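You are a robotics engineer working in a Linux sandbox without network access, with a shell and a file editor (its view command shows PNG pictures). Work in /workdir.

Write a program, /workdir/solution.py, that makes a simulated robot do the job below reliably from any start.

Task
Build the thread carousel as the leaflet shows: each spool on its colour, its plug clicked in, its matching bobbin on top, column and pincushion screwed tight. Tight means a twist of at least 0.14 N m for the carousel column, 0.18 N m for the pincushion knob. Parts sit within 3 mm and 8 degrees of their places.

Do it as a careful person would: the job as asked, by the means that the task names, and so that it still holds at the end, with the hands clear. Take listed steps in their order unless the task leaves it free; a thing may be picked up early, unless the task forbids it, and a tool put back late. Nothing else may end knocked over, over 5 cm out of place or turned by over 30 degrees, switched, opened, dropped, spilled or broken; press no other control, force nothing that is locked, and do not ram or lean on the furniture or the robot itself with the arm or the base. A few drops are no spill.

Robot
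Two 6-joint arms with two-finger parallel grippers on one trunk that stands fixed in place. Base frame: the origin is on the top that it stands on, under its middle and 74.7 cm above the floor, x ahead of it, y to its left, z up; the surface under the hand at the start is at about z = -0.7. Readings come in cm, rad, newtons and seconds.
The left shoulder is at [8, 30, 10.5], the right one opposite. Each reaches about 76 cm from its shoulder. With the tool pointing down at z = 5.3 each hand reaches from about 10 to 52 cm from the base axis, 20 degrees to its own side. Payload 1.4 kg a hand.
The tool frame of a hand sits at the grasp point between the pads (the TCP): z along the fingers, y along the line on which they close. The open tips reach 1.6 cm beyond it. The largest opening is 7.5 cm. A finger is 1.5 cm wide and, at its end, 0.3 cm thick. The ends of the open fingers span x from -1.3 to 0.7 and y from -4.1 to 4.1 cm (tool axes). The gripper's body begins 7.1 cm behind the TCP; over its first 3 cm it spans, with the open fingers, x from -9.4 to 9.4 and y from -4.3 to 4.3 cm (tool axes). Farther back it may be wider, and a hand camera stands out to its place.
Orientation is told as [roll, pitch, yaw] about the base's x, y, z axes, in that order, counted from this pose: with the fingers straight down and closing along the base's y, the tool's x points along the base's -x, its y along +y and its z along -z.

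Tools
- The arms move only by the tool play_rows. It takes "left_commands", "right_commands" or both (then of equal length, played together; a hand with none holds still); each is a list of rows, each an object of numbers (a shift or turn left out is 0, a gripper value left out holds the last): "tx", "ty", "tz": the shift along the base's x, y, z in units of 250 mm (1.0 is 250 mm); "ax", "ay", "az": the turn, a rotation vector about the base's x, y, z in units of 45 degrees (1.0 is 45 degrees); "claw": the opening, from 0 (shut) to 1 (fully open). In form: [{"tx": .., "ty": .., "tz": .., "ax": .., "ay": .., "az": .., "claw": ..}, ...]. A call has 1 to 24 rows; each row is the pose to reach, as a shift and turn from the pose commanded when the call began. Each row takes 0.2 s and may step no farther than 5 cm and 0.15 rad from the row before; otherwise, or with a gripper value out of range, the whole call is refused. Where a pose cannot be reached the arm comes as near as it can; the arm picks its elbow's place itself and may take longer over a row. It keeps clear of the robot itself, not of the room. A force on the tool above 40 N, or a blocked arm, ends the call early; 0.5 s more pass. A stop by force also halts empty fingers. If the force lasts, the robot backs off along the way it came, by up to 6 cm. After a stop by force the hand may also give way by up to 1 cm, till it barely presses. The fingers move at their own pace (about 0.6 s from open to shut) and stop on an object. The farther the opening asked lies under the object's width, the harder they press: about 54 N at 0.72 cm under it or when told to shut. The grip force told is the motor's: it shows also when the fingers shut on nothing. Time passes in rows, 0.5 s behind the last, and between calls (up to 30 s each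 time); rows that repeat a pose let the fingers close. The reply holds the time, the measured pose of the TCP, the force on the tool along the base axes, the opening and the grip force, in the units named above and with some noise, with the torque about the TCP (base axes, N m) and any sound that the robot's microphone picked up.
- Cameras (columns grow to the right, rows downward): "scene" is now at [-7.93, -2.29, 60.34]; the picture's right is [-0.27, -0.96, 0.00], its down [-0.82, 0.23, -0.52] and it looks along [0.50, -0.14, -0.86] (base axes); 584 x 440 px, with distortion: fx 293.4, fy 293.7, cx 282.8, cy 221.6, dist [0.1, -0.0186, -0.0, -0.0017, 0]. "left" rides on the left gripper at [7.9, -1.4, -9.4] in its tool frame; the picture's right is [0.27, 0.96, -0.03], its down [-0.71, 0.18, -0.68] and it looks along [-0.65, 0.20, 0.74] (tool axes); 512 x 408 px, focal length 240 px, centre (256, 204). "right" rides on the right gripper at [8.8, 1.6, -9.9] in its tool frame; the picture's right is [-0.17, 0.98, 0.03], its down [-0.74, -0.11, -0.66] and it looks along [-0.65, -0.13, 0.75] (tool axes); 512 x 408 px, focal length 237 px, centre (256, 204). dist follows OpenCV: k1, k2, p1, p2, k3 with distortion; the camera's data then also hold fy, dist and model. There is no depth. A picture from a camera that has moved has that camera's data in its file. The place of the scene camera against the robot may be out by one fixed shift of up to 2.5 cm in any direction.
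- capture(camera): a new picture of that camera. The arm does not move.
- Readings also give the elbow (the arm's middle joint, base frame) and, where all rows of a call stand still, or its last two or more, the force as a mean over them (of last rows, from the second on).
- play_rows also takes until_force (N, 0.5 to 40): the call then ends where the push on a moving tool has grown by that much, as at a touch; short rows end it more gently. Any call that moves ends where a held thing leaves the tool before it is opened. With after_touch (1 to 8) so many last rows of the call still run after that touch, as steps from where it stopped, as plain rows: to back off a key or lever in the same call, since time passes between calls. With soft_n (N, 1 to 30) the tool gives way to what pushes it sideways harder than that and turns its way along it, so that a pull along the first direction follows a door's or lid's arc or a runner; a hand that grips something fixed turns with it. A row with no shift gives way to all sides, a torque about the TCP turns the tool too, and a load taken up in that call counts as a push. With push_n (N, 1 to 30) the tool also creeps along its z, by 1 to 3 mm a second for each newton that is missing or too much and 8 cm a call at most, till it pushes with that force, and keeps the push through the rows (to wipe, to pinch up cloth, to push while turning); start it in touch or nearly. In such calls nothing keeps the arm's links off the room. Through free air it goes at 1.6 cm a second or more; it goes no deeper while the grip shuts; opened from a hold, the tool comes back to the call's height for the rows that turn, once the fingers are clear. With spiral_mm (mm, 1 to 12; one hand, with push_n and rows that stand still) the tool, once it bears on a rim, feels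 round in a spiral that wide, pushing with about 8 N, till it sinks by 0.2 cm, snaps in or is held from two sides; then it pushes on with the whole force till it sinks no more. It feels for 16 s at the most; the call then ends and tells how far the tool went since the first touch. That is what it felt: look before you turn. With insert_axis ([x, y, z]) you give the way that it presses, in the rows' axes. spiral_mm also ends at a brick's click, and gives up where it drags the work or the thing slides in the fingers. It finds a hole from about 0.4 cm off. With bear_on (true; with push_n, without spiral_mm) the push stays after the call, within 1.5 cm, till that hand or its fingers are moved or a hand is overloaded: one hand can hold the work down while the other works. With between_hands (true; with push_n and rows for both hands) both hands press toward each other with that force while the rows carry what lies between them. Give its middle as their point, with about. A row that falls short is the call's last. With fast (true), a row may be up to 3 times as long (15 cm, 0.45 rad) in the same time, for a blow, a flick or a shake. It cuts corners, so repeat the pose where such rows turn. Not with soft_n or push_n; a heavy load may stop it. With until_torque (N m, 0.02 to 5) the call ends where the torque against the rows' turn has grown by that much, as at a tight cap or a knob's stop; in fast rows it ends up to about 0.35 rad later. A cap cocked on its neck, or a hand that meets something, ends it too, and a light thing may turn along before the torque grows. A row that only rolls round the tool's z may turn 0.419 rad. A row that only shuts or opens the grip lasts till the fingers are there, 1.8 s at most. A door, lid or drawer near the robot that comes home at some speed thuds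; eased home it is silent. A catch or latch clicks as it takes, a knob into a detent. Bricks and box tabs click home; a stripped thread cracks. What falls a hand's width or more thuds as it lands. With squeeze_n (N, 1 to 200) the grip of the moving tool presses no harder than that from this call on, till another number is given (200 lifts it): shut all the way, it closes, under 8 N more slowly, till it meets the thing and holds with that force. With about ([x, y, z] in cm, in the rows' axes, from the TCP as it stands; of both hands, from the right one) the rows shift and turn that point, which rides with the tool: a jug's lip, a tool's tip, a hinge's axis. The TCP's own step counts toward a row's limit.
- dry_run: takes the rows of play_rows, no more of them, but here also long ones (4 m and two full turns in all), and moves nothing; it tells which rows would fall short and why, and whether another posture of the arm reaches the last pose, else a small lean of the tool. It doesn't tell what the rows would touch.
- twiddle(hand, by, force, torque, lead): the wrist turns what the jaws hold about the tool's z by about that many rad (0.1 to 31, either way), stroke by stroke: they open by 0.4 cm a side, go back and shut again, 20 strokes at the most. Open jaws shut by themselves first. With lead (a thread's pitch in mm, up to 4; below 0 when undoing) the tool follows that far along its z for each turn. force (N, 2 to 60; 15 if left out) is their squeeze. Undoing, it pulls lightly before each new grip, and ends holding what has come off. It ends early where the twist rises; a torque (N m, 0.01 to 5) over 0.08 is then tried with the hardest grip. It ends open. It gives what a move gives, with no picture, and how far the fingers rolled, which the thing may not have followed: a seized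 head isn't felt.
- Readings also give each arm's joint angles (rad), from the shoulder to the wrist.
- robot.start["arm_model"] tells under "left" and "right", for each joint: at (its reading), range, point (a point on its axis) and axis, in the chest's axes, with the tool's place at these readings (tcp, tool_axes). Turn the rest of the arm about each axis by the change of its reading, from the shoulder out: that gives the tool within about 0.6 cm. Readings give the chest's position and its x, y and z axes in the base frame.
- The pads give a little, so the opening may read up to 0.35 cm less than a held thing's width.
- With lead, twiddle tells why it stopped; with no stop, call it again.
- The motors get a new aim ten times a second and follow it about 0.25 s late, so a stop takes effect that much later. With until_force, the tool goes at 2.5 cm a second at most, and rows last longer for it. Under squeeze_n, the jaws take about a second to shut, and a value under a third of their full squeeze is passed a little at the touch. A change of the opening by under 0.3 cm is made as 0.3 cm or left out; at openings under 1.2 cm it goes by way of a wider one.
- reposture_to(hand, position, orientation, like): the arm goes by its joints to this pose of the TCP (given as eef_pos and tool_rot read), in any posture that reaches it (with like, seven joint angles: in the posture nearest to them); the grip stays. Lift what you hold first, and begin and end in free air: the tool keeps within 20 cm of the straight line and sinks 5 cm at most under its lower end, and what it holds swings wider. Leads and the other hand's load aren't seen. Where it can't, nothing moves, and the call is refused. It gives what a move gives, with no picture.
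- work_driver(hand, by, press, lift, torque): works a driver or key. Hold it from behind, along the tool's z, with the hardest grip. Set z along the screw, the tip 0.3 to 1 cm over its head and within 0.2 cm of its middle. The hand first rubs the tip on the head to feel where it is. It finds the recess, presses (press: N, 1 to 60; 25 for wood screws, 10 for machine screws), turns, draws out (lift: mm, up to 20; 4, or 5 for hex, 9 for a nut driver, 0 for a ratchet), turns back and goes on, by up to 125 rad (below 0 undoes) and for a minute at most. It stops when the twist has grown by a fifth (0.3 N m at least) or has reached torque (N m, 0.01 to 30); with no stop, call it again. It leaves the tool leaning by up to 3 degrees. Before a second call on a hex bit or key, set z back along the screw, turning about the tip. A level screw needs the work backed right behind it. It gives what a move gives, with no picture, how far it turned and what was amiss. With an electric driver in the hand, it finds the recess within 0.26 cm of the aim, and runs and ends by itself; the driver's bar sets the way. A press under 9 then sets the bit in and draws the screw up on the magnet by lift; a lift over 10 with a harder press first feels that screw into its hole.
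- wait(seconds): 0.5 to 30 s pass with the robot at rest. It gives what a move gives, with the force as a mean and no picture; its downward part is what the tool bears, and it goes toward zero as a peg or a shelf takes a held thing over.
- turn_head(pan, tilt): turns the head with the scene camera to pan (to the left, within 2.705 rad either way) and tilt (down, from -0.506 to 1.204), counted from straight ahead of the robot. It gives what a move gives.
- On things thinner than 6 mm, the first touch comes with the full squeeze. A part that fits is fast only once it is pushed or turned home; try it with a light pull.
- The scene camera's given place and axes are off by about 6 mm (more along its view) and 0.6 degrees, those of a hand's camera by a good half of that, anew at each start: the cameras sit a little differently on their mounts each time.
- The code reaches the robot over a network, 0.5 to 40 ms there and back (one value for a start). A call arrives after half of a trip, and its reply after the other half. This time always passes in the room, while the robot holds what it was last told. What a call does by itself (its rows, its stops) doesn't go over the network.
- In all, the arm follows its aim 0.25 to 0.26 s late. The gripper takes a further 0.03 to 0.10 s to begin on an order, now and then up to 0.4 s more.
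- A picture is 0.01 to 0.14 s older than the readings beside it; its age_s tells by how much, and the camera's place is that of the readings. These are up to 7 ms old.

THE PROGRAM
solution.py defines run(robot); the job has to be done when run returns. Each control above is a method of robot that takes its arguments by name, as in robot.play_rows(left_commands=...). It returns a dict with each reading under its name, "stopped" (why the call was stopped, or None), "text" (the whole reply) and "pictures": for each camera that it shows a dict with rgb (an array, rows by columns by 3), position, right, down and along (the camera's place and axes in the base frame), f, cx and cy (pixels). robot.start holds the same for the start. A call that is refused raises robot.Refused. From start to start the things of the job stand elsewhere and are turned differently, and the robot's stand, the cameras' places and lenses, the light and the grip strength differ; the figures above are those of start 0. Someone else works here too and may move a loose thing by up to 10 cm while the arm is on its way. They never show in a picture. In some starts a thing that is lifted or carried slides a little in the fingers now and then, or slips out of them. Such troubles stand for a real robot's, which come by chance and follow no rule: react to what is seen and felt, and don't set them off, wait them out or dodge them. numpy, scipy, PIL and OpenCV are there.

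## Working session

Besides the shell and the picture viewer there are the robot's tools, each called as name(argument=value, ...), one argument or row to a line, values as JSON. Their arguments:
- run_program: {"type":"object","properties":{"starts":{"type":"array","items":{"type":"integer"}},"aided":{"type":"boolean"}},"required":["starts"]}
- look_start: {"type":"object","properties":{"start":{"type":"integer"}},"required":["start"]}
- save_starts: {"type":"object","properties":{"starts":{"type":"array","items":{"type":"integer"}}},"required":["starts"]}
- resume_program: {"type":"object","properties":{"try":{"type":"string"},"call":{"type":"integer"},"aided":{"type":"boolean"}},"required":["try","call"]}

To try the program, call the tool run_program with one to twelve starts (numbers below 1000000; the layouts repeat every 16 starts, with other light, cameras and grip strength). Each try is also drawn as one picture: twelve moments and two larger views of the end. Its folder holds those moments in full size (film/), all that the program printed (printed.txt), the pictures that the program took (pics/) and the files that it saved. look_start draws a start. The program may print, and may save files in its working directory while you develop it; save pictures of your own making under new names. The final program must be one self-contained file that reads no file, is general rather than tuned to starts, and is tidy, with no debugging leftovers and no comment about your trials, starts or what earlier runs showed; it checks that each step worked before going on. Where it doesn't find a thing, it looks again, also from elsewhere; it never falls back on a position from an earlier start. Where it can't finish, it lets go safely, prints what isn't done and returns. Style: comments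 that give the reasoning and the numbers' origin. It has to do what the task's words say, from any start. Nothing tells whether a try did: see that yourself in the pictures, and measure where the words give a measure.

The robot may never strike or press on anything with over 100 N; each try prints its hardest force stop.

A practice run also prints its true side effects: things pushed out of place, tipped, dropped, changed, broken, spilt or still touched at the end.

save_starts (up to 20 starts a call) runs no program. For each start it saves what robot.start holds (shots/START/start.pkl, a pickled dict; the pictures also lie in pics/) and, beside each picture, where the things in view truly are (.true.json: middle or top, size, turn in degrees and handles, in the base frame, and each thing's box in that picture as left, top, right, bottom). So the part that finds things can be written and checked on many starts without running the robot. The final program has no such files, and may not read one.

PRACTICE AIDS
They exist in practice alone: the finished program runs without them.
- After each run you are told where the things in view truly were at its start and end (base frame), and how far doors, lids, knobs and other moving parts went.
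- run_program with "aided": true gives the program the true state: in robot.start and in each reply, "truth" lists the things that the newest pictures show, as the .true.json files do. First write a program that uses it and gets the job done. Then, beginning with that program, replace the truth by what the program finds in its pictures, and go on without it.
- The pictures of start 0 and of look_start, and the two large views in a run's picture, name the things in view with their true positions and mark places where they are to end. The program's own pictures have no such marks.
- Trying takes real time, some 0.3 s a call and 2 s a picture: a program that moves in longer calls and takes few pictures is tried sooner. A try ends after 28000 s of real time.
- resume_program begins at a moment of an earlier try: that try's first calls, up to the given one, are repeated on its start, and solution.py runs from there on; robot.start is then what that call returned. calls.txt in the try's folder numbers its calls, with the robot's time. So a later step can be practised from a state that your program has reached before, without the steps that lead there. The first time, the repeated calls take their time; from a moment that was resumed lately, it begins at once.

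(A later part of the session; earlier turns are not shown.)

```bash
cd /workdir && cat src/40_arm.py src/50_rig.py
```

```text
# ---------------------------------------------------------------- an arm

class Setback(Exception):
    """A step didn't work out; the caller looks again and starts it anew."""


class NoWay(Setback):
    """The arm can't get there; it hasn't moved."""


class Slipped(Setback):
    """What the hand held has left it."""


# Friction holds each joint this far short of its aim (rad), as the readings show after a slow move.
STICTION = np.array([0.004, 0.013, 0.010, 0.009, 0.011, 0.011])
STIFFNESS = np.array([80, 80, 80, 10, 10, 10])  # N m for each rad that a joint is behind its aim


class Arm:
    """Moves one hand by its true pose on the mat.

    The readings are off by how the arm is mounted and by a fixed angle in each joint (mount and offsets, fitted to
    the pictures), and by some play and sag (residue, taken from the latest picture).
    """

    def __init__(self, rig, side):
        start = rig.robot.start
        self.rig, self.side = rig, side
        self.inward = 1 if side == 'right' else -1  # the sense of a bearing toward the other arm
        self.chain = Chain(start['arm_model'][side], np.array(start['chest position']))
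        self.aim = self.reading  # rows count from the pose last commanded, which the robot doesn't tell
        self.checks = 0  # how often that guess has been checked since it was made
        self.mount, self.offsets, self.residue = rig.stand, np.zeros(6), Pose()
        self.records = []  # postures as read, each with the hand's pose as seen
        self.camera = self.reading.inv @ View(start['pictures'][side]).pose
        self.shapes = {}
        self.held, self.grip = None, None  # the thing in the fingers, and its pose in tool axes

    def value(self, name):
        return self.rig.state[f'{self.side}_{name}']

    @property
    def other(self):
        return next(arm for arm in self.rig.arms if arm is not self)

    @property
    def gap(self):
        return self.value('finger_gap')

    @property
    def reading(self):
        return Pose(self.value('eef_pos'), Rotation.from_euler('xyz', self.value('tool_rot')).as_matrix() @ DOWN)

    @property
    def posture(self):
        reading = self.reading
        return self.chain.posture(reading.p, reading.R)

    @property
    def pose(self):
        return Pose(*self.places(self.posture))

    @property
    def foot(self):
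        return self.mount(self.chain.foot)

    def places(self, postures):
        """The hand's true place and axes at postures as read."""
        p, R = self.chain.tool(postures + self.offsets)
        return self.mount(p) + self.residue.p, self.residue.R @ self.mount.R @ R

    def postures(self, poses):
        """The postures, as read, at which the hand truly has these poses."""
        back = self.mount.inv
        p, R = np.array([pose.p for pose in poses]), np.array([pose.R for pose in poses])
        return self.chain.posture(back(p - self.residue.p), back.R @ self.residue.R.T @ R) - self.offsets

    def margin(self, postures):
        return np.minimum(self.chain.margin(postures), self.chain.margin(postures + self.offsets))

    def shape(self, gap=None):
        gap = round(self.gap if gap is None else gap, 1)
        if gap not in self.shapes:
            self.shapes[gap] = HandShape(gap, self.camera)
        return self.shapes[gap]

    # ---- clearance

    def limbs(self, posture=None):
        """The arm as solids, for the other one to keep clear of: its links, then its hand."""
        posture = self.posture if posture is None else posture
        shoulder, elbow, wrist, hub = self.mount(self.chain.joints(posture))
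        hand, hinge = Pose(*self.places(posture)), self.mount.R @ self.chain.hinge(posture)
        return [Solid.rod(shoulder, elbow, 4.5), Solid.rod(elbow, wrist, 6), Solid.rod(wrist, hub, 4),
                Solid.rod(hub, hub + 6 * hinge, 3.5), Solid.rod(hub, hand((-4.4, 0, -11)), 3.5),
                Solid.rod(hand((-2, 0, -12)), hand(self.camera.p), 2.4),
                Solid(hand @ Pose((-4, 0, -6.5)), 5.4, self.gap / 2 + 4, 4),
                Solid(hand @ Pose((-1.7, 0, -0.5)), 2.4, self.gap / 2 + 1, 2.1)]

    def clearance(self, postures, solids, gap=None, load=None):
        """How near the hand, its wrist and its load come to the solids and to the arm's own upper link."""
        balls = self.shape(gap).balls
        if load is not None:
            balls = np.vstack([balls, np.c_[load, np.zeros(len(load))]])
        p, R = self.places(postures)
        joints = self.mount(self.chain.joints(postures))
        motor = joints[:, 3] + 5.5 * self.chain.hinge(postures) @ self.mount.R.T
        forearm = [joints[:, 1] * share + joints[:, 2] * (1 - share) for share in (0, 0.3, 0.65, 1)]
        points = np.concatenate([p[:, None] + balls[:, :3] @ R.transpose(0, 2, 1), np.stack([motor] + forearm, 1)], 1)
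        radii = np.r_[balls[:, 3], 4, 4, 5, 6, 6]
        link = unit(joints[:, 1] - joints[:, 0])[:, None]
        hand = points[:, :-4] - joints[:, :1]
        along = np.clip((hand * link).sum(2), 0, self.chain.lengths[0])[..., None]
        nearest = (norm(hand - along * link) - radii[:-4]).min(1) - 3.2
        for solid in solids:
            rows = np.minimum(solid.distance(p - 7 * R[:, :, 2]) - 15, solid.distance(joints[:, 2]) - 32) < nearest
            if rows.any():
                nearest[rows] = np.minimum(nearest[rows], (solid.distance(points[rows]) - radii).min(1))
        return nearest

    def load(self):
        """Points over the held thing, in tool axes."""
        return None if self.held is None else np.vstack([s.corners()[::3] for s in self.held.shape.solids(self.grip)])

    # ---- moving

    def rows(self, postures):
        p, R = self.chain.tool(np.array(postures))
        turns = turn_of(R @ self.aim.R.T)
        for before, vector in zip(turns, turns[1:]):  # the robot blends the vectors, so they must not flip at half a turn
            if norm(vector - before) > np.pi:
                vector -= 2 * np.pi * unit(vector)
        moves = np.c_[(p - self.aim.p) / 25, turns / (45 * DEG)]
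        return [dict(zip(('tx', 'ty', 'tz', 'ax', 'ay', 'az'), move)) for move in moves.tolist()]

    def play(self, postures, gap=None, **options):
        """Commands postures, one a row. The robot counts anew from where a move was cut short."""
        for first in range(0, len(postures), 24):
            batch = postures[first:first + 24]
            rows = self.rows(batch)
            if gap is not None:
                rows = [dict(row, claw=float(np.clip(gap / WIDEST, 0, 1))) for row in rows]
            reply = self.rig.call('play_rows', **{f'{self.side}_commands': rows}, **options)
            trouble = reply['stopped'] or next((reply[key] for key in reply if 'out of reach' in key), None)
            self.aim, self.checks = (self.reading, 0) if trouble else (Pose(*self.chain.tool(batch[-1])), self.checks)
            if self.held is not None and self.gap < 0.15:
                raise Slipped(f'the {self.held} slipped out')
            if trouble:
                raise Setback(f'the {self.side} arm stopped: {trouble}')

    def paced(self, stops, pace=1.0):
        """Postures along straight lines in joint space, no farther apart than a row may step (5 cm, 0.15 rad)."""
        postures = []
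        for a, b in zip(stops, stops[1:]):
            p, R = self.chain.tool(np.linspace(a, b, 13))
            angle = norm(turn_of(R[1:] @ R[:-1].transpose(0, 2, 1))).max()
            count = int(12 * max(norm(np.diff(p, axis=0)).max() / 4.5, angle / 0.14) / pace) + 1
            postures += list(np.linspace(a, b, count + 1)[1:])
        return np.array(postures)

    @property
    def aimed(self):
        return self.chain.posture(self.aim.p, self.aim.R)

    def routes(self, start, goal):
        """Ways to try, as postures to pass: straight, lifted from the shoulder, by the rest posture, then by chance."""
        def lifted(posture, by):
            return posture - by * np.eye(6)[1]

        def drawn_in(posture, roll):
            return np.r_[posture[0], self.rest[1:5], roll]

        yield []
        for by in (0.12, 0.25, 0.4, 0.6):
            yield [lifted((start + goal) / 2, by)]
            yield [lifted(start, by), lifted(goal, by)]
        yield [drawn_in(start, start[5]), drawn_in(goal, goal[5])]
        chance = np.random.default_rng(0)
        for wide in np.linspace(0.15, 0.7, 120):
            yield [lifted(end, wide / 2) + wide * chance.normal(size=6) * [0.5, 0.5, 0.7, 0.7, 0.7, 1] for end in (start, goal)]

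    def travel(self, goal, gap=None):
        """Takes the arm to a posture by a way that keeps 2 cm from everything, or what its two ends allow."""
        start, load, solids = self.aimed, self.load(), self.rig.obstacles() + self.other.limbs()
        if self.other.held is not None:
            solids += self.other.held.shape.solids(self.other.pose @ self.other.grip)
        wide = max(self.gap, gap or 0)
        ends = self.clearance(np.array([start, goal]), solids, wide, load)
        best = (-FAR, None)
        for stops in self.routes(start, goal):
            stops = [start, *(np.clip(stop, self.chain.low + 0.05, self.chain.high - 0.05) for stop in stops), goal]
            way = self.paced(stops, 0.4)
            gone = np.cumsum(norm(np.diff(self.chain.tool(np.vstack([start, way]))[0], axis=0)))
            wanted = np.minimum(2.0, np.minimum(ends[0] + 0.15 * gone, ends[1] + 0.15 * (gone[-1] - gone)) - 0.3)
            spare = (self.clearance(way, solids, wide, load) - wanted).min()
            if spare > max(best[0], -1.0) and self.can_do(way[np.linspace(0, len(way) - 1, min(len(way), 24)).astype(int)]):
                best = (spare, stops)
            if best[0] >= 0:
                break
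        if best[1] is None:
            raise NoWay(f'the {self.side} arm finds no free way')
        way = self.paced(best[1])
        before = way[-2] if len(way) > 1 else start
        self.play([*way[:-1], goal + 0.3 * (before - goal), goal], gap)  # the last step is split, to come in gently

    def can_do(self, postures):
        """Asks the robot, which knows its own body better than the solids here."""
        try:
            reply = self.rig.robot.dry_run(**{f'{self.side}_commands': self.rows(postures)})
        except self.rig.robot.Refused:
            return False
        return not any('fall short' in key for key in reply)

    @property
    def rest(self):
        """Drawn back and raised, the hand over the arm's own part of the mat."""
        return np.array([0.15 * self.inward, -2.25, 2.0, -0.25, 0, 0])

    def park(self):
        if norm(self.aimed - self.rest) > 0.05:
            self.travel(self.rest)

    def line(self, goal, step=1.5):
        """Postures along the straight line to a pose."""
        start = self.pose
        if start.angle_to(goal) > 0.5:
            raise Setback('a short move would turn the hand farther than was planned')
        count = int(max(norm(goal.p - start.p) / step, start.angle_to(goal) / 0.09)) + 1
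        postures = self.postures([start.toward(goal, (k + 1) / count) for k in range(count)])
        return np.clip(postures, self.chain.low, self.chain.high - 0.025)

    def track(self, postures, **options):
        """Passes through postures, each joint aimed ahead by what its friction holds it back."""
        lead = 0.8 * STICTION * np.tanh(np.diff(np.vstack([self.posture, postures]), axis=0) / 0.002)
        self.play(self.paced([self.aimed, *(postures + lead)], 3 if options.get('fast') else 1), **options)

    def glide(self, goal, step=1.5):
        self.track(self.line(goal, step))

    def follow(self, poses, **options):
        self.track(self.postures(poses[1:]), **options)

    def push(self, posture, force):
        """Bears down with a force (N) on what the hand touches at a posture: each joint is aimed ahead by its share."""
        aim = posture - force * self.chain.jacobian(posture, self.chain.tool(posture)[0])[:, 2] / 100 / STIFFNESS
        self.play(self.paced([*np.linspace(self.aimed, aim, 4), *(aim + self.shiver(3, 0.9))]))

    @staticmethod
    def shiver(count, first=1.7, last=0.0):
        """Aims that swing to and fro by a little more than friction holds. Dying away, they leave each joint in the
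        middle of its dead band, some 0.3 mm from the aim instead of 3. Neighbouring joints swing against each other,
        which keeps the fingertips nearly still."""
        size = np.linspace(first, last, count) * (-1.0) ** np.arange(count)
        return np.outer(size, STICTION * [1, 1, -1, 1, -1, 1])

    def settle(self, goal):
        """Brings the hand exactly to a nearby pose in free air. Where it comes to rest is the true commanded pose."""
        postures = self.line(goal)
        self.play(self.paced([self.aimed, *postures[:-1], *(postures[-1] + self.shiver(8))]))
        if self.checks == 0 or norm(self.aim.p - self.reading.p) < 0.5:
            self.checks += 1
            self.aim = self.aim.toward(self.reading, max(1 / self.checks, 0.3))

    def sink(self, goal, step=0.14, stir=0.0):
        """Creeps straight to a pose, or round it at a radius. Shivering keeps it within half a millimetre of its way."""
        circle = stir * heading(np.arange(10) * 36 * DEG)
        postures = self.postures([goal.shifted(shift) for shift in circle] + [goal]) if stir else self.line(goal, step)
        count = len(postures)
        self.play([*(postures + self.shiver(count, 1.2, 1.2)), *(postures[-1] + (-1) ** count * self.shiver(3, 0.8))])

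    def fingers(self, gap, squeeze=None):
        self.play([self.aimed], gap, **({'squeeze_n': squeeze} if squeeze else {}))

    # ---- seeing

    def look(self):
        """Takes a picture, and from the mat's lines in it learns where the hand truly is."""
        view = View(self.rig.robot.capture(camera=self.side)['pictures'][self.side])
        view.arm, view.posture, view.pose = self, self.posture, self.pose @ self.camera
        self.anchor(view)
        if view.anchored and self.records:
            hand = view.pose @ self.camera.inv
            if len(self.records) < 30 and min(norm(view.posture - posture) for posture, _ in self.records) > 0.4:
                self.records.append((view.posture, hand))
                self.calibrate()
            self.is_at(hand)
        return view

    def screen(self, view):
        """Marks what the gripper, the furniture and the arms hide in a picture."""
        view.sight = np.minimum(view.frame(), self.shape().sight(view))
        view.screen(self.rig.stand(self.rig.leaflet(CARD)), 0.1, 4)
        for solid in self.rig.furniture()[:len(self.rig.fixtures)] + self.other.limbs()[:6] + self.limbs(view.posture)[:1]:
            view.screen(solid.corners())

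    def anchor(self, view):
        self.screen(view)
        strokes = strokes_of(view.rgb)
        places = view.on_plane(strokes.mean(1), 0)
        strokes = strokes[view.shows(places) & self.rig.on_mat(places)] if len(strokes) else strokes
        seen = pose_on_grid(view, strokes, *((0.3, 0.01) if self.records else (1.5, 0.07)))
        view.pose, view.anchored = seen or view.pose, seen is not None

    def calibrate(self):
        """Fits the arm's mount and its joints' offsets to the records; what is left is about 1 mm and 0.3 degrees."""
        postures, hands = zip(*self.records)
        seen_p, seen_R = np.array([hand.p for hand in hands]), np.array([hand.R for hand in hands])
        self.residue = Pose()

        def misses(x):
            self.mount = self.rig.stand.turned(x[3:6] * DEG, self.rig.stand(self.chain.foot)).shifted(x[:3])
            self.offsets = x[6:] * [0.1, 0.5, 0.5, 3, 3, 3] * DEG
            p, R = self.places(np.array(postures))
            return np.r_[x, (p - seen_p).ravel() / 0.12, turn_of(R @ seen_R.transpose(0, 2, 1)).ravel() / 0.005]

        self.misses = misses(least_squares(misses, np.zeros(12), loss='soft_l1', f_scale=2, max_nfev=12).x)

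    def look_at(self, spot, distance, avoid=None):
        """Takes a picture of a spot from as steep above as the arm allows, away from the direction to avoid."""
        ray = unit([-0.5, 0, 0.87])  # in tool axes: passes just before the fingertips
        axes = [turn(tilt) @ turn(yaw * EZ) @ DOWN for tilt in lattice(0.75, 0.25) for yaw in np.arange(18) * 20 * DEG]
        poses = [Pose(spot - R @ (self.camera.p + distance * ray), R) for R in axes]
        postures, rays = self.postures(poses), np.array(axes) @ ray
        cost = np.arccos(-rays[:, 2]) + 0.12 * norm(postures - self.posture)
        if avoid is not None:
            cost -= 3 * np.minimum(norm(rays - avoid), 0.6)
        solids = self.rig.obstacles() + self.other.limbs()
        for k in [k for k in np.argsort(cost) if self.margin(postures[k]) > 0.08][:60]:
            if self.clearance(postures[k:k + 1], solids, load=self.load())[0] > 3:
                try:
                    self.travel(postures[k])
                    return self.look()
                except NoWay:
                    continue

    def is_at(self, pose):
        self.residue = Pose()
        model = self.pose
        self.residue = Pose(pose.p - model.p, pose.R @ model.R.T)

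    def find_camera(self, pictures):
        """The camera sits some mm from where its data say; the open fingers in its pictures tell where."""
        fingers = Wire([chain(side, 0.15) for side in pair(FINGER_OUTLINE, self.gap)])
        views = [View(picture) for picture in pictures]
        for view in views:
            view.pose = self.camera
        guesses = [Pose(self.camera.axis * k) for k in np.arange(-1.2, 1.3, 0.3)]
        shifts = lattice(1.2, 0.06, *self.camera.R.T[:2])
        pose = max((view.search(fingers, guesses, shifts, blur=2)[0] for view in views[:3]), key=lambda r: r[0])[1]
        pose = fit(views, fingers, pose, [0.4] * 3 + [0.003] * 3, Pose(), reaches=(5, 3, 2, 1.5, 1.5))
        self.finger_score = [view.scores(fingers, pose)[0] for view in views], pose.p
        self.camera, self.shapes = pose.inv @ self.camera, {}


# ---------------------------------------------------------------- the robot on its mat

# The leaflet is an A3 card that leans back by 30 degrees; its frame is at the middle of its lower edge.
CARD = np.array([(0, -21, 0), (0, 21, 0), (0, 21, 29.7), (0, -21, 29.7)])
LEAFLET = Wire([chain(CARD[[0, 1, 2, 3, 0]], 1.0)], 0.8)
MAT_HALF, MAT_FRONT, MAT_BACK = 56, -59, 20  # the mat's edges from the leaflet's foot, less 3 cm


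class Rig:
    """The robot's two arms, where it stands on the mat, and what is around it."""

    def __init__(self, robot):
        self.robot, self.state, self.sounds = robot, dict(robot.start), []
        ruling = sum(ruling_of(View(robot.start['pictures'][side])) for side in ('left', 'right'))
        self.stand = Pose(0.5 * EZ, turn(-np.angle(ruling) / 4 * EZ))  # the robot's base frame on the mat
        self.arms = [Arm(self, 'left'), Arm(self, 'right')]
        self.bench = Bench(self)
        self.leaflet = None
        # In the base frame: the camera's mast with its foot, and each arm's plate and first motor.
        self.fixtures = [Solid(Pose(), 5.2, 3), Solid.rod(0 * EZ, np.array([-8.0, 0, 58]), 2.6)]
        for arm in self.arms:
            self.fixtures += [Solid(Pose(arm.chain.foot), 4.2, 11, 1.2), Solid(Pose(arm.chain.foot), 5.2, 13)]

    def call(self, name, **arguments):
        reply = getattr(self.robot, name)(**arguments)
        self.state.update(reply)
        self.sounds += [str(reply[key]) for key in reply if 'sound' in key or 'heard' in key]
        return reply

    @property
    def desk(self):
        """A frame on the mat, square to it, at the middle of the leaflet's foot."""
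        return Pose(self.stand(self.leaflet.p) * [1, 1, 0])

    def furniture(self):
        solids = [Solid(self.stand @ solid.pose, *solid.half) for solid in self.fixtures]
        if self.leaflet:
            solids += [Solid(self.stand @ self.leaflet @ Pose((4, 0, 14)), 4.1, 21.1, 16),
                       Solid(self.desk.shifted(80 * EY), 200, 10, 200)]  # the wall, 10 cm or more left of the mat
        return solids

    def obstacles(self, but=()):
        return [Solid(Pose(-10 * EZ), 300, 300, 10)] + self.furniture() + self.bench.solids(but)

    def on_mat(self, points):
        local = self.desk.inv(points)
        return (np.abs(local[..., 1]) < MAT_HALF) & (local[..., 0] > MAT_FRONT) & (local[..., 0] < MAT_BACK)

    def find_leaflet(self):
        """Looks for the leaflet with the head camera: it is in the arms' way, and it tells where the wall is."""
        for pan, tilt in ((0, 0.8), (0.35, 0.8), (-0.35, 0.8), (0, 0.6)):
            self.call('turn_head', pan=pan, tilt=tilt)
            view = View(self.robot.capture(camera='scene')['pictures']['scene'])
            guesses = [Pose((55, 0, 0.5), turn(yaw * DEG * EZ) @ self.stand.R.T @ turn(30 * DEG * EY))
                       for yaw in range(-12, 13, 2)]
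            poses = [fit([view], LEAFLET, pose, [3, 3, 0.7, 0.02, 0.03, 0.1], reaches=(6, 4, 3, 2, 2))
                     for _, pose in view.search(LEAFLET, guesses, lattice(32, 0.7), blur=2)[:4]]
            pose = max(poses, key=lambda pose: view.scores(LEAFLET, pose)[0])
            if view.scores(LEAFLET, pose)[0] > 0.55:
                self.leaflet = pose
                return
        raise Setback('the leaflet is not to be seen')

    def refine_leaflet(self, views):
        """The head camera is good to 3 cm only, and parts stand that near the leaflet."""
        pose = self.stand @ self.leaflet
        for view in views:
            view.sight = np.minimum(view.frame(), view.arm.shape().sight(view))
        shifts = lattice(5, 0.3)
        foot = Pose((*pose.p[:2], 0.45), swing(EY, unit(pose.R[:, 1] * [1, 1, 0])) @ turn(30 * DEG * EY))
        guesses = [foot.turned(yaw * DEG * EZ, foot.p) for yaw in (-3, -1.5, 0, 1.5, 3)]
        scores = np.array([sum(view.scores(LEAFLET, guess, shifts, 2) for view in views) for guess in guesses])
        k, j = np.unravel_index(scores.argmax(), scores.shape)
        pose = fit(views, LEAFLET, guesses[k].shifted(shifts[j]), [1, 1, 0.02, 0, 0, 0.03], reaches=(5, 3, 2))
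        self.leaflet = self.stand.inv @ pose
        for view in views:
            view.arm.screen(view)

    def set_up(self):
        """Finds the cameras on their brackets, the leaflet, and the arms' errors. Gives pictures of the whole mat."""
        for arm in self.arms:
            arm.travel(arm.rest, WIDEST)
            arm.settle(arm.pose)
        self.find_leaflet()
        rough = self.survey()
        for arm in self.arms:
            arm.find_camera([view.picture for view in rough if view.arm is arm])
        self.calibrate([view for view in rough if view.anchored])
        views = [View(view.picture) for view in rough]
        for view, old in zip(views, rough):
            view.arm, view.posture, view.pose = old.arm, old.posture, Pose(*old.arm.places(old.posture)) @ old.arm.camera
            view.arm.anchor(view)
        self.refine_leaflet(views)
        return views

    def survey(self):
        """Pictures of the whole mat from some 30 cm up, each by the nearer hand."""
        views = []
        for arm in self.arms:
            for bearing, reach in ((-0.75, 32), (-0.35, 50), (0.05, 27), (0.1, 55), (0.55, 50), (0.75, 30), (1.35, 25)):
                spot = self.stand(arm.chain.foot + reach * heading(np.array(bearing * arm.inward)))
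                view = arm.look_at(spot, 33) if self.on_mat(spot) else None
                views += [view] if view else []
            arm.travel(arm.rest)
        return views

    def calibrate(self, views):
        """Fits the robot's stand on the mat and each joint's offset to the camera poses that the grid gave."""
        hands = [view.pose @ view.arm.camera.inv for view in views]
        hubs = np.array([hand(-view.arm.chain.hand) for hand, view in zip(hands, views)])
        read = np.array([view.arm.chain.joints(view.posture)[3] for view in views])
        # The grid tells places only up to whole squares: take the stand at which all wrists agree on the squares' phase.
        stands = [self.stand.turned(yaw * EZ, self.stand.p) for yaw in np.arange(-8, 8, 0.2) * DEG]
        phases = np.array([np.exp(2j * np.pi / CELL * (hubs - stand(read))).sum(0) for stand in stands])
        best = np.abs(phases[:, :2]).sum(1).argmax()
        self.stand = stands[best].shifted(np.angle(phases[best]) * CELL / 2 / np.pi)
        for view, hand, squares in zip(views, hands, np.round((hubs - self.stand(read)) / CELL)):
            view.arm.records.append((view.posture, hand.shifted(-squares * [CELL, CELL, 0])))
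        for arm in self.arms:
            if len(arm.records) < 3:
                raise Setback(f'the {arm.side} camera does not make out the mat')
            arm.calibrate()
        left, right = (arm.foot for arm in self.arms)
        middle = Pose((left + right) / 2, swing(EY, unit((left - right) * [1, 1, 0])))
        self.stand = middle @ Pose(-sum(arm.chain.foot for arm in self.arms) / 2)
```

```bash
cd /workdir && cat src/60_bench.py src/70_plan.py
```

```text
# ---------------------------------------------------------------- finding the things

# Ranges of hue (degrees) and saturation against the grey mat, with room for the light's cast.
PAINTS = {'red': (-25, 17, 0.35, 9), 'yellow': (43, 70, 0.45, 9), 'green': (90, 165, 0.2, 9), 'blue': (-165, -105, 0.25, 9),
          'purple': (-85, -30, 0.25, 9), 'wood': (27, 50, 0.2, 0.62), 'brown': (8, 36, 0.18, 0.9)}
CREAM = np.array([2.33, 0.33, -1.67], np.float32)  # lightness plus twice the warmth: a plug has 6 % more red than blue
THREADS = ('red', 'yellow', 'green', 'blue')
# Each kind's shape, and the tilts (degrees from upright) at which it can rest on the mat, the usual one first.
KINDS = {'base': (BASE, [0]), 'block': (BLOCK, [90]), 'column': (COLUMN, [91, 0]), 'dish': (DISH, [0]),
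         'knob': (KNOB, [0, 62, 90]), 'spool': (SPOOL, [0, 90]), 'bobbin': (BOBBIN, [0, 90]),
         'plug': (PLUG, [96]), 'thimble': (THIMBLE, [0, 98])}


def painted(colours, paint):
    low, high, least, most = PAINTS[paint]
    hue, saturation = np.angle(colours, True), np.abs(colours)
    return (hue > low) & (hue < high) & (saturation > least) & (saturation < most)


class Thing:
    def __init__(self, kind, paint=None):
        self.kind, self.paint = kind, paint
        self.shape, self.tilts = KINDS[kind]
        self.pose = None  # None while it is held or lost
        self.seat = None  # its pose on the base, once it is fitted

    def __str__(self):
        return f'{self.paint} {self.kind}' if self.kind in ('spool', 'bobbin') else self.kind

    def resting(self, tilt, count):
        """The ways it can rest over the origin at a tilt, in so many directions if that shows."""
        R = turn(tilt * DEG * EY)
        faces = [R, R @ turn(90 * DEG * EZ)] if self.kind == 'block' else [R]
        poses = [Pose(-min(s.corners()[:, 2].min() for s in self.shape.solids(Pose(R=R))) * EZ, R) for R in faces]
        yaws = np.linspace(0, 2 * np.pi, count if tilt or self.kind == 'base' else 1, endpoint=False)
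        return [pose.turned(yaw * EZ, pose.p) for pose in poses for yaw in yaws]

    def likeness(self, view, pose):
        score = view.scores(self.shape, pose)[0]
        if self.kind != 'plug':
            return score
        # A plug's edges are faint, but all along it is lighter and warmer than the mat on both sides.
        stations = np.linspace(-1.5, 1.5, 11)
        axis = pose(np.outer(stations, EZ))
        out = np.outer(PLUG.radius_at(stations) + 0.3, unit(np.cross(pose.axis, pose.p - view.pose.p)))
        middle, *sides = (np.log(sample(view.image, view.project(axis + k * out)) + 6) @ CREAM for k in (0, 1, -1))
        return 0.7 * score + 0.45 * np.mean(np.tanh((middle - np.max(sides, 0)) / 0.08) * view.shows(axis))

    def refit(self, views, pose, reaches=(3, 2, 1.5, 1.5)):
        """Slides and turns a resting pose onto the views' edges; gives its score over the views that show it."""
        views = [view for view in views if view.share(self.shape, pose) > 0.6 * self.shape.least_seen]
        if not views:
            return 0, pose
        pose = fit(views, self.shape, pose, [1, 1, 0, 0, 0, 0.3], reaches=reaches)
        weights = [(view.share(self.shape, pose) / view.grain(pose.p)) ** 2 + 1e-9 for view in views]
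        usual = abs(pose.axis[2] - np.cos(self.tilts[0] * DEG)) < 0.05
        return np.average([self.likeness(view, pose) for view in views], weights=weights) * (1 if usual else 0.85), pose

    def match(self, view, views, pixel, tilts=None):
        """The resting pose near a pixel's ray that fits best, with its score."""
        size = max(self.shape.height, 2 * self.shape.radius)
        results = []
        for tilt in tilts or self.tilts:
            poses = [pose.shifted(view.on_plane(pixel, pose.p[2]) * [1, 1, 0]) for pose in self.resting(tilt, 30)]
            grain = view.grain(poses[0].p)
            step = max(size / 22, 1.2 * grain)
            blur = min(int(0.7 * step / grain), 5)
            for _, pose in view.search(self.shape, poses, lattice(0.45 * size, step), blur)[:3]:
                score, pose = self.refit([view], pose, (2 + 2 * blur, 2 + blur, 2))
                turns = {'base': (72, 144, 216, 288), 'plug': (180,), 'column': (180,)}.get(self.kind, ())
                results += [(score, pose)] + [self.refit([view], pose.turned(a * DEG * EZ, pose.p)) for a in turns]
        results = [self.refit(views, pose) for _, pose in sorted(results, key=lambda result: -result[0])[:3]]
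        return max(results, key=lambda result: result[0])


class Bench:
    """What lies where on the mat."""

    def __init__(self, rig):
        self.rig = rig
        self.things = [Thing('base', 'wood'), Thing('block', 'brown'), Thing('column', 'wood'), Thing('dish', 'yellow'),
                       Thing('knob', 'purple'), *(Thing(kind, paint) for kind in ('spool', 'bobbin') for paint in THREADS),
                       *(Thing('plug') for _ in THREADS), Thing('thimble')]
        self.base = self.things[0]

    def all(self, kind):
        return [thing for thing in self.things if thing.kind == kind]

    def solids(self, but=()):
        return [solid for thing in self.things if thing.pose and thing not in but for solid in thing.shape.solids(thing.pose)]

    def unknown(self, view):
        """The pixels that look at the mat, and that no known thing accounts for."""
        if view.open_mat is None:
            places = view.on_plane(np.indices(view.sight.shape[::-1]).T.astype(float), 1.5)
            view.open_mat = view.shows(places) & self.rig.on_mat(places) & (norm(places - view.pose.p) < 60)
            view.colour = view.colours(view.open_mat if view.open_mat.any() else view.sight >= 0)
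        mask = view.open_mat.copy()
        for solid in self.solids():
            mask &= ~view.patch(solid.corners(), int(0.2 / view.grain(solid.pose.p)) + 2)
        return mask

    def blobs(self, view, paint):
        """Patches of a paint that nothing accounts for: sharpness of the view there, area (cm2), view and pixel."""
        mask = (self.unknown(view) & painted(view.colour, paint)).astype(np.uint8)
        mask = cv2.morphologyEx(cv2.morphologyEx(mask, cv2.MORPH_OPEN, np.ones((2, 2))), cv2.MORPH_CLOSE, np.ones((7, 7)))
        _, _, stats, middles = cv2.connectedComponentsWithStats(mask)
        grains = [view.grain(view.on_plane(middle, 1)) for middle in middles]
        return [(1 / grain, count * grain ** 2, view, middle)
                for grain, count, middle in zip(grains, stats[:, cv2.CC_STAT_AREA], middles)][1:]

    def spots(self, view):
        """Light or dark spots of about a centimetre that nothing accounts for: strength, view and pixel."""
        gy, gx = np.gradient(cv2.GaussianBlur(np.log(view.image + 6) @ CREAM, (0, 0), 3))
        (gxy, gxx), gyy = np.gradient(gx), np.gradient(gy, axis=0)
        bend = np.abs(gxx + gyy) / 2 - np.hypot((gxx - gyy) / 2, gxy)  # the lesser curvature: edges and lines have none
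        peaks = (bend == cv2.dilate(bend, np.ones((13, 13)))) & (bend > 0.001) & self.unknown(view)
        pixels = np.argwhere(peaks & (np.abs(view.colour) < 0.25))[:, ::-1].astype(float)
        free = np.min([solid.distance(view.on_plane(pixels, 1)) for solid in self.rig.furniture()], 0) > 0.5
        return [(sample(bend, pixel), view, pixel) for pixel in pixels[free]]

    def find(self, thing, views):
        """Looks for a painted thing in some pictures, among what no other thing accounts for."""
        face = 1.6 * thing.shape.radius * max(thing.shape.height, 1.6 * thing.shape.radius)
        blobs = [blob for view in views for blob in self.blobs(view, thing.paint) if blob[1] > 0.2 * face]
        best = (0.45, None)
        for _, _, view, pixel in sorted(blobs, key=lambda b: -b[0] * min(b[1] / face, 1.5 * face / b[1]))[:4]:
            best = max(best, thing.match(view, views, pixel), key=lambda result: result[0])
            if best[0] > 0.7:
                break
        thing.score, thing.pose = best

    def find_pale(self, views):
        """Looks for the missing ones among the white plugs and the steel thimble, which have no colour to go by."""
        tried, found = [], []
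        for _, view, pixel in sorted((spot for view in views for spot in self.spots(view)), key=lambda spot: -spot[0]):
            place = view.on_plane(pixel, 1)
            if sum(norm(place - other) < 2.5 for other in tried) < 2 and len(tried) < 30:
                tried.append(place)
                found += [(*self.all(kind)[0].match(view, views, pixel), kind) for kind in ('plug', 'thimble')]
        self.found = found
        taken = []
        for score, pose, kind in sorted(found, key=lambda result: -result[0]):
            missing = [thing for thing in self.all(kind) if thing.pose is None]
            if score > 0.42 and missing and all(norm(pose.p - other) > 2 for other in taken):
                missing[0].score, missing[0].pose = score, pose
                taken.append(pose.p)

    def find_all(self, views):
        for thing in self.things:
            if thing.pose is None and thing.paint:
                self.find(thing, views)
        self.find_pale(views)

    def follow(self, thing, view):
        """Corrects a loose thing's pose from a close picture; False if it isn't there."""
        guesses = [view.search(thing.shape, [thing.pose], lattice(0.7, 0.07))[0][1]]
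        score, pose = max((thing.refit([view], pose) for pose in [thing.pose] + guesses), key=lambda result: result[0])
        note('follow', thing, score, pose.p - thing.pose.p, pose.angle_to(thing.pose) / DEG, view.anchored)
        if score > 0.36:
            thing.pose = pose
        return score > 0.36

    def follow_carousel(self, view):
        """Corrects the carousel's pose, and the hand's against it, from a close picture; False if it isn't there."""
        arm, fitted = view.arm, [thing for thing in self.things if thing.seat]
        shape = Assembly([(BASE, Pose())] + [(thing.shape, thing.seat) for thing in fitted])
        sight = view.sight.copy()
        for solid in arm.held.shape.solids(arm.pose @ arm.grip) if arm.held else ():
            view.screen(solid.corners())
        guess = view.search(shape, [self.base.pose], lattice(0.8, 0.08))[0][1]
        loose = [1, 1, 0.04, 0.003, 0.003, 0.1] if view.anchored else [1, 1, 0.3, 0.01, 0.01, 0.1]
        seen = fit([view], shape, guess, loose, reaches=(5, 3, 2, 1.5, 1.5))
        score = view.scores(shape, seen)[0]
        view.sight = sight
        note('carousel', score, seen.p - self.base.pose.p, turn_of(seen.R @ self.base.pose.R.T) / DEG, view.anchored)
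        if score < 0.4:
            return False
        if view.anchored:
            self.base.pose = Pose(seen.p * [1, 1, 0], swing(seen.axis, EZ) @ seen.R)
        view.pose = self.base.pose @ seen.inv @ view.pose
        arm.is_at(view.pose @ arm.camera.inv)
        for thing in fitted:
            thing.pose = self.base.pose @ thing.seat
        return True

    def sighted(self, thing, view, play, rise):
        """Where a fitted thing is in a picture, within some play and rise of its seat: score and pose."""
        parts = {other: (other.shape, other.seat) for other in self.things if other.seat}
        shape, sight = Assembly(list(parts.values()), [parts[thing]]), view.sight.copy()
        for solid in view.arm.held.shape.solids(view.arm.pose @ view.arm.grip) if view.arm.held else ():
            view.screen(solid.corners())
        guess = view.search(shape, [self.base.pose], np.outer(np.arange(-rise, rise + 0.01, 0.05), EZ))[0][1]
        pose = fit([view], shape, guess, [play, play, rise, 0, 0, 0])
        score, view.sight = view.scores(shape, pose)[0], sight
        note('sighted', thing, score, pose.p - self.base.pose.p)
        return score, pose @ thing.seat

    def disc_paints(self, views):
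        """The colours of the four discs round the spools' pins."""
        votes = np.zeros((4, 4))
        for view, (k, post) in itertools.product(views, enumerate(POSTS[1:])):
            self.unknown(view)
            points = self.base.pose(ring(post, 1.4, 0.3)[0])
            u, v = np.round(view.project(points[view.shows(points)])).astype(int).T
            votes[k] += [np.abs(view.colour[v, u]) @ painted(view.colour[v, u], paint) for paint in THREADS]
        return [THREADS[k] for k in max(itertools.permutations(range(4)), key=lambda order: votes[range(4), order].sum())]


# ---------------------------------------------------------------- choosing grips

# Where the pads pinch each kind (cm over its foot), how far back from the fingertips, and the opening to come with.
PINCH = {'column': (6.6, 0.8, 4.8), 'spool': (3.3, 0.8, 5.0), 'plug': (1.94, 0.45, 3.2), 'bobbin': (0.65, 0.4, 3.6),
         'thimble': (1.15, 0.55, 3.4), 'dish': (0.85, 0.5, 7.4), 'knob': (2.5, 0.7, 5.9)}
LEANS = [*range(-140, 141, 10), -65, -55]


def upright(pose):
    return abs(pose.axis[2]) > 0.9


def square(pose, across):
    """A round thing's pose, spun about its own axis until its y points as near a direction as it can."""
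    x = unit(np.cross(across, pose.axis))
    return Pose(pose.p, np.array([x, np.cross(pose.axis, x), pose.axis]).T)


def grip_of(thing, lean, height=None):
    """A thing's pose in tool axes when the fingers close across its axis and lean against that axis.

    At lean 0 the hand comes from the thing's top; below 0 its camera's side sinks toward the thing's foot.
    """
    usual, back, _ = PINCH[thing.kind]
    aside = 0.15 + np.clip(lean / 80, -0.35, 0.35) * (thing.shape.height < 1.5)  # flat things go in the tips' low corner
    return (Pose(thing.shape.at(height or usual), turn(lean * DEG * EY) @ DOWN) @ Pose((aside, 0, back - TIP))).inv


class Grasp:
    """One arm's way to hold a thing at some place; across is the line on which the fingers close."""

    def __init__(self, arm, thing, grip, across, cost):
        self.arm, self.thing, self.grip, self.across, self.cost = arm, thing, grip, across, cost
        self.gap = PINCH[thing.kind][2]

    def hand(self, pose):
        return square(pose, self.across) @ self.grip.inv


def hand_costs(arm, hands, gap, lift, spot, solids):
    """How awkward each pose of a hand is that works at a spot and comes straight down by lift; inf if it won't do."""
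    low, high = arm.postures(hands), arm.postures([hand.shifted(lift * EZ) for hand in hands])
    margin, rise = np.minimum(arm.margin(low), arm.margin(high)), np.array([hand.axis[2] for hand in hands])
    able = np.nonzero((margin > 0.06) & (norm(low - high) < 1.5) & (rise < -0.2))[0]
    costs = np.full(len(hands), np.inf)
    if len(able):
        under = [solid for solid in solids if solid.distance(np.r_[spot[:2], solid.pose.p[2]]) < 0]
        around = [solid for solid in solids if solid not in under]
        free = np.minimum(arm.clearance(low[able], around, gap), arm.clearance(high[able], around, gap))
        balls = arm.shape(gap).balls
        points = np.array([hands[k](balls[:, :3]) for k in able])
        over = np.min([solid.distance(points) for solid in under], 0) - balls[:, 3]
        free = np.minimum(free, over[:, balls[:, 2] < -3].min(1) - 0.2)  # the tips are meant to come near what is under
        cost = (0.6 / np.clip(free, 0.1, 3) + 0.1 / np.minimum(margin[able], 0.5) + 0.1 * low[able, 5] ** 2
                + 0.7 * (1 + rise[able]) + 0.03 * max(norm(spot - arm.foot) - 42, 0))
        costs[able] = np.where((free > 0.2) & (over.min(1) > 0.04), cost, np.inf)
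    return costs


def grasps(arm, thing, pose, leans, lift, solids):
    """For each lean that will do, the best grasp of a thing at a pose."""
    if upright(pose):
        directions, leans = heading(np.arange(24) * 15 * DEG), [lean for lean in leans if abs(lean) < 80]
    else:
        directions = np.outer([1, -1], unit(np.cross(EZ, pose.axis)))
    if not leans:
        return {}
    frames, grips = [square(pose, across) for across in directions], [grip_of(thing, lean) for lean in leans]
    hands = [frame @ back for back in (grip.inv for grip in grips) for frame in frames]
    costs = hand_costs(arm, hands, PINCH[thing.kind][2], lift, pose.p, solids).reshape(len(leans), -1)
    return {lean: Grasp(arm, thing, grip, directions[row.argmin()], row.min())
            for lean, grip, row in zip(leans, grips, costs) if row.min() < np.inf}


def best_pair(picks, places):
    """Cost, pick and place of the best way to carry in one grip, from each arm's grasps at both ends."""
    pairs = [(pick[lean].cost + place[lean].cost, pick[lean], place[lean])
             for pick, place in zip(picks, places) for lean in pick if lean in place]
    return min(pairs, key=lambda pair: pair[0], default=(np.inf, None, None))


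def stopovers(rig, thing, takers, solids):
    """Resting poses on free parts of the mat, within easy reach of the arms that are to take the thing from there."""
    spots = rig.stand(lattice(60, 3) + 12 * EX) * [1, 1, 0]
    spots = spots[rig.on_mat(spots) & (rig.stand.inv(spots)[:, 0] > 11) & (np.abs(rig.stand.inv(spots)[:, 1]) < 42)]
    size = max(thing.shape.radius, thing.shape.height / 2 * (not upright(thing.pose)))
    room = np.min([solid.distance(spots + 0.5 * EZ) for solid in solids[1:]], 0) - size
    poses = []
    for arm in takers:
        far = np.maximum(norm(spots - arm.other.foot) - 42, 0) * (norm(thing.pose.p - arm.foot) > 50)
        worth = np.minimum(room, 7) - 0.2 * np.abs(norm(spots - arm.foot) - 29) - 0.3 * far - 0.05 * norm(spots - thing.pose.p)
        worth[room < 2.5] = -np.inf
        for _ in range(7):
            spot = spots[worth.argmax()]
            if worth.max() > -np.inf:
                worth[norm(spots - spot) < 7] = -np.inf
                pose = Pose(spot + thing.pose.p[2] * EZ, thing.pose.R)
                poses += [pose.turned(yaw * DEG * EZ, spot) for yaw in range(0, 1 if upright(pose) else 360, 20)]
    return poses


def next_carry(rig, thing, goal, lift):
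    """The next carry on a thing's way to a goal: the pick, the place, and the stopover (None if it goes straight).

    A stopover on the mat hands it to the other arm, or turns it so that one grip can then stand it up.
    """
    solids = rig.obstacles([thing])

    def at(pose, others=(LEANS, LEANS), lift=4):
        return [grasps(arm, thing, pose, list(leans), lift, solids) for arm, leans in zip(rig.arms, others)]

    picks, places = at(thing.pose), at(goal, lift=lift)
    if not upright(thing.pose):
        places = [{lean: grasp for lean, grasp in place.items() if abs(lean) >= 20} for place in places]
    best = (*best_pair(picks, places), None)
    if best[0] > (2.6 if upright(thing.pose) else 3.4):  # else two carries can't be the easier way
        for pose in stopovers(rig, thing, [arm for arm, place in zip(rig.arms, places) if place], solids):
            onward = min(best_pair(at(pose, places), places)[0], 20)  # with no way on, a second stopover may help
            if onward < best[0]:
                cost, pick, place = best_pair(picks, at(pose, picks))
                best = min(best, (0.7 * cost + onward + 0.5, pick, place, pose), key=lambda way: way[0])
    note('plan', thing, best[0], *(best[1] and (best[1].arm.side, best[1].cost, best[2].cost, np.arctan2(best[1].grip.axis[0], -best[1].grip.axis[2]) / DEG) or ()), best[3] and best[3].p)
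    if best[1] is None:
        raise NoWay(f'neither hand can carry the {thing}')
    return best[1:]
```

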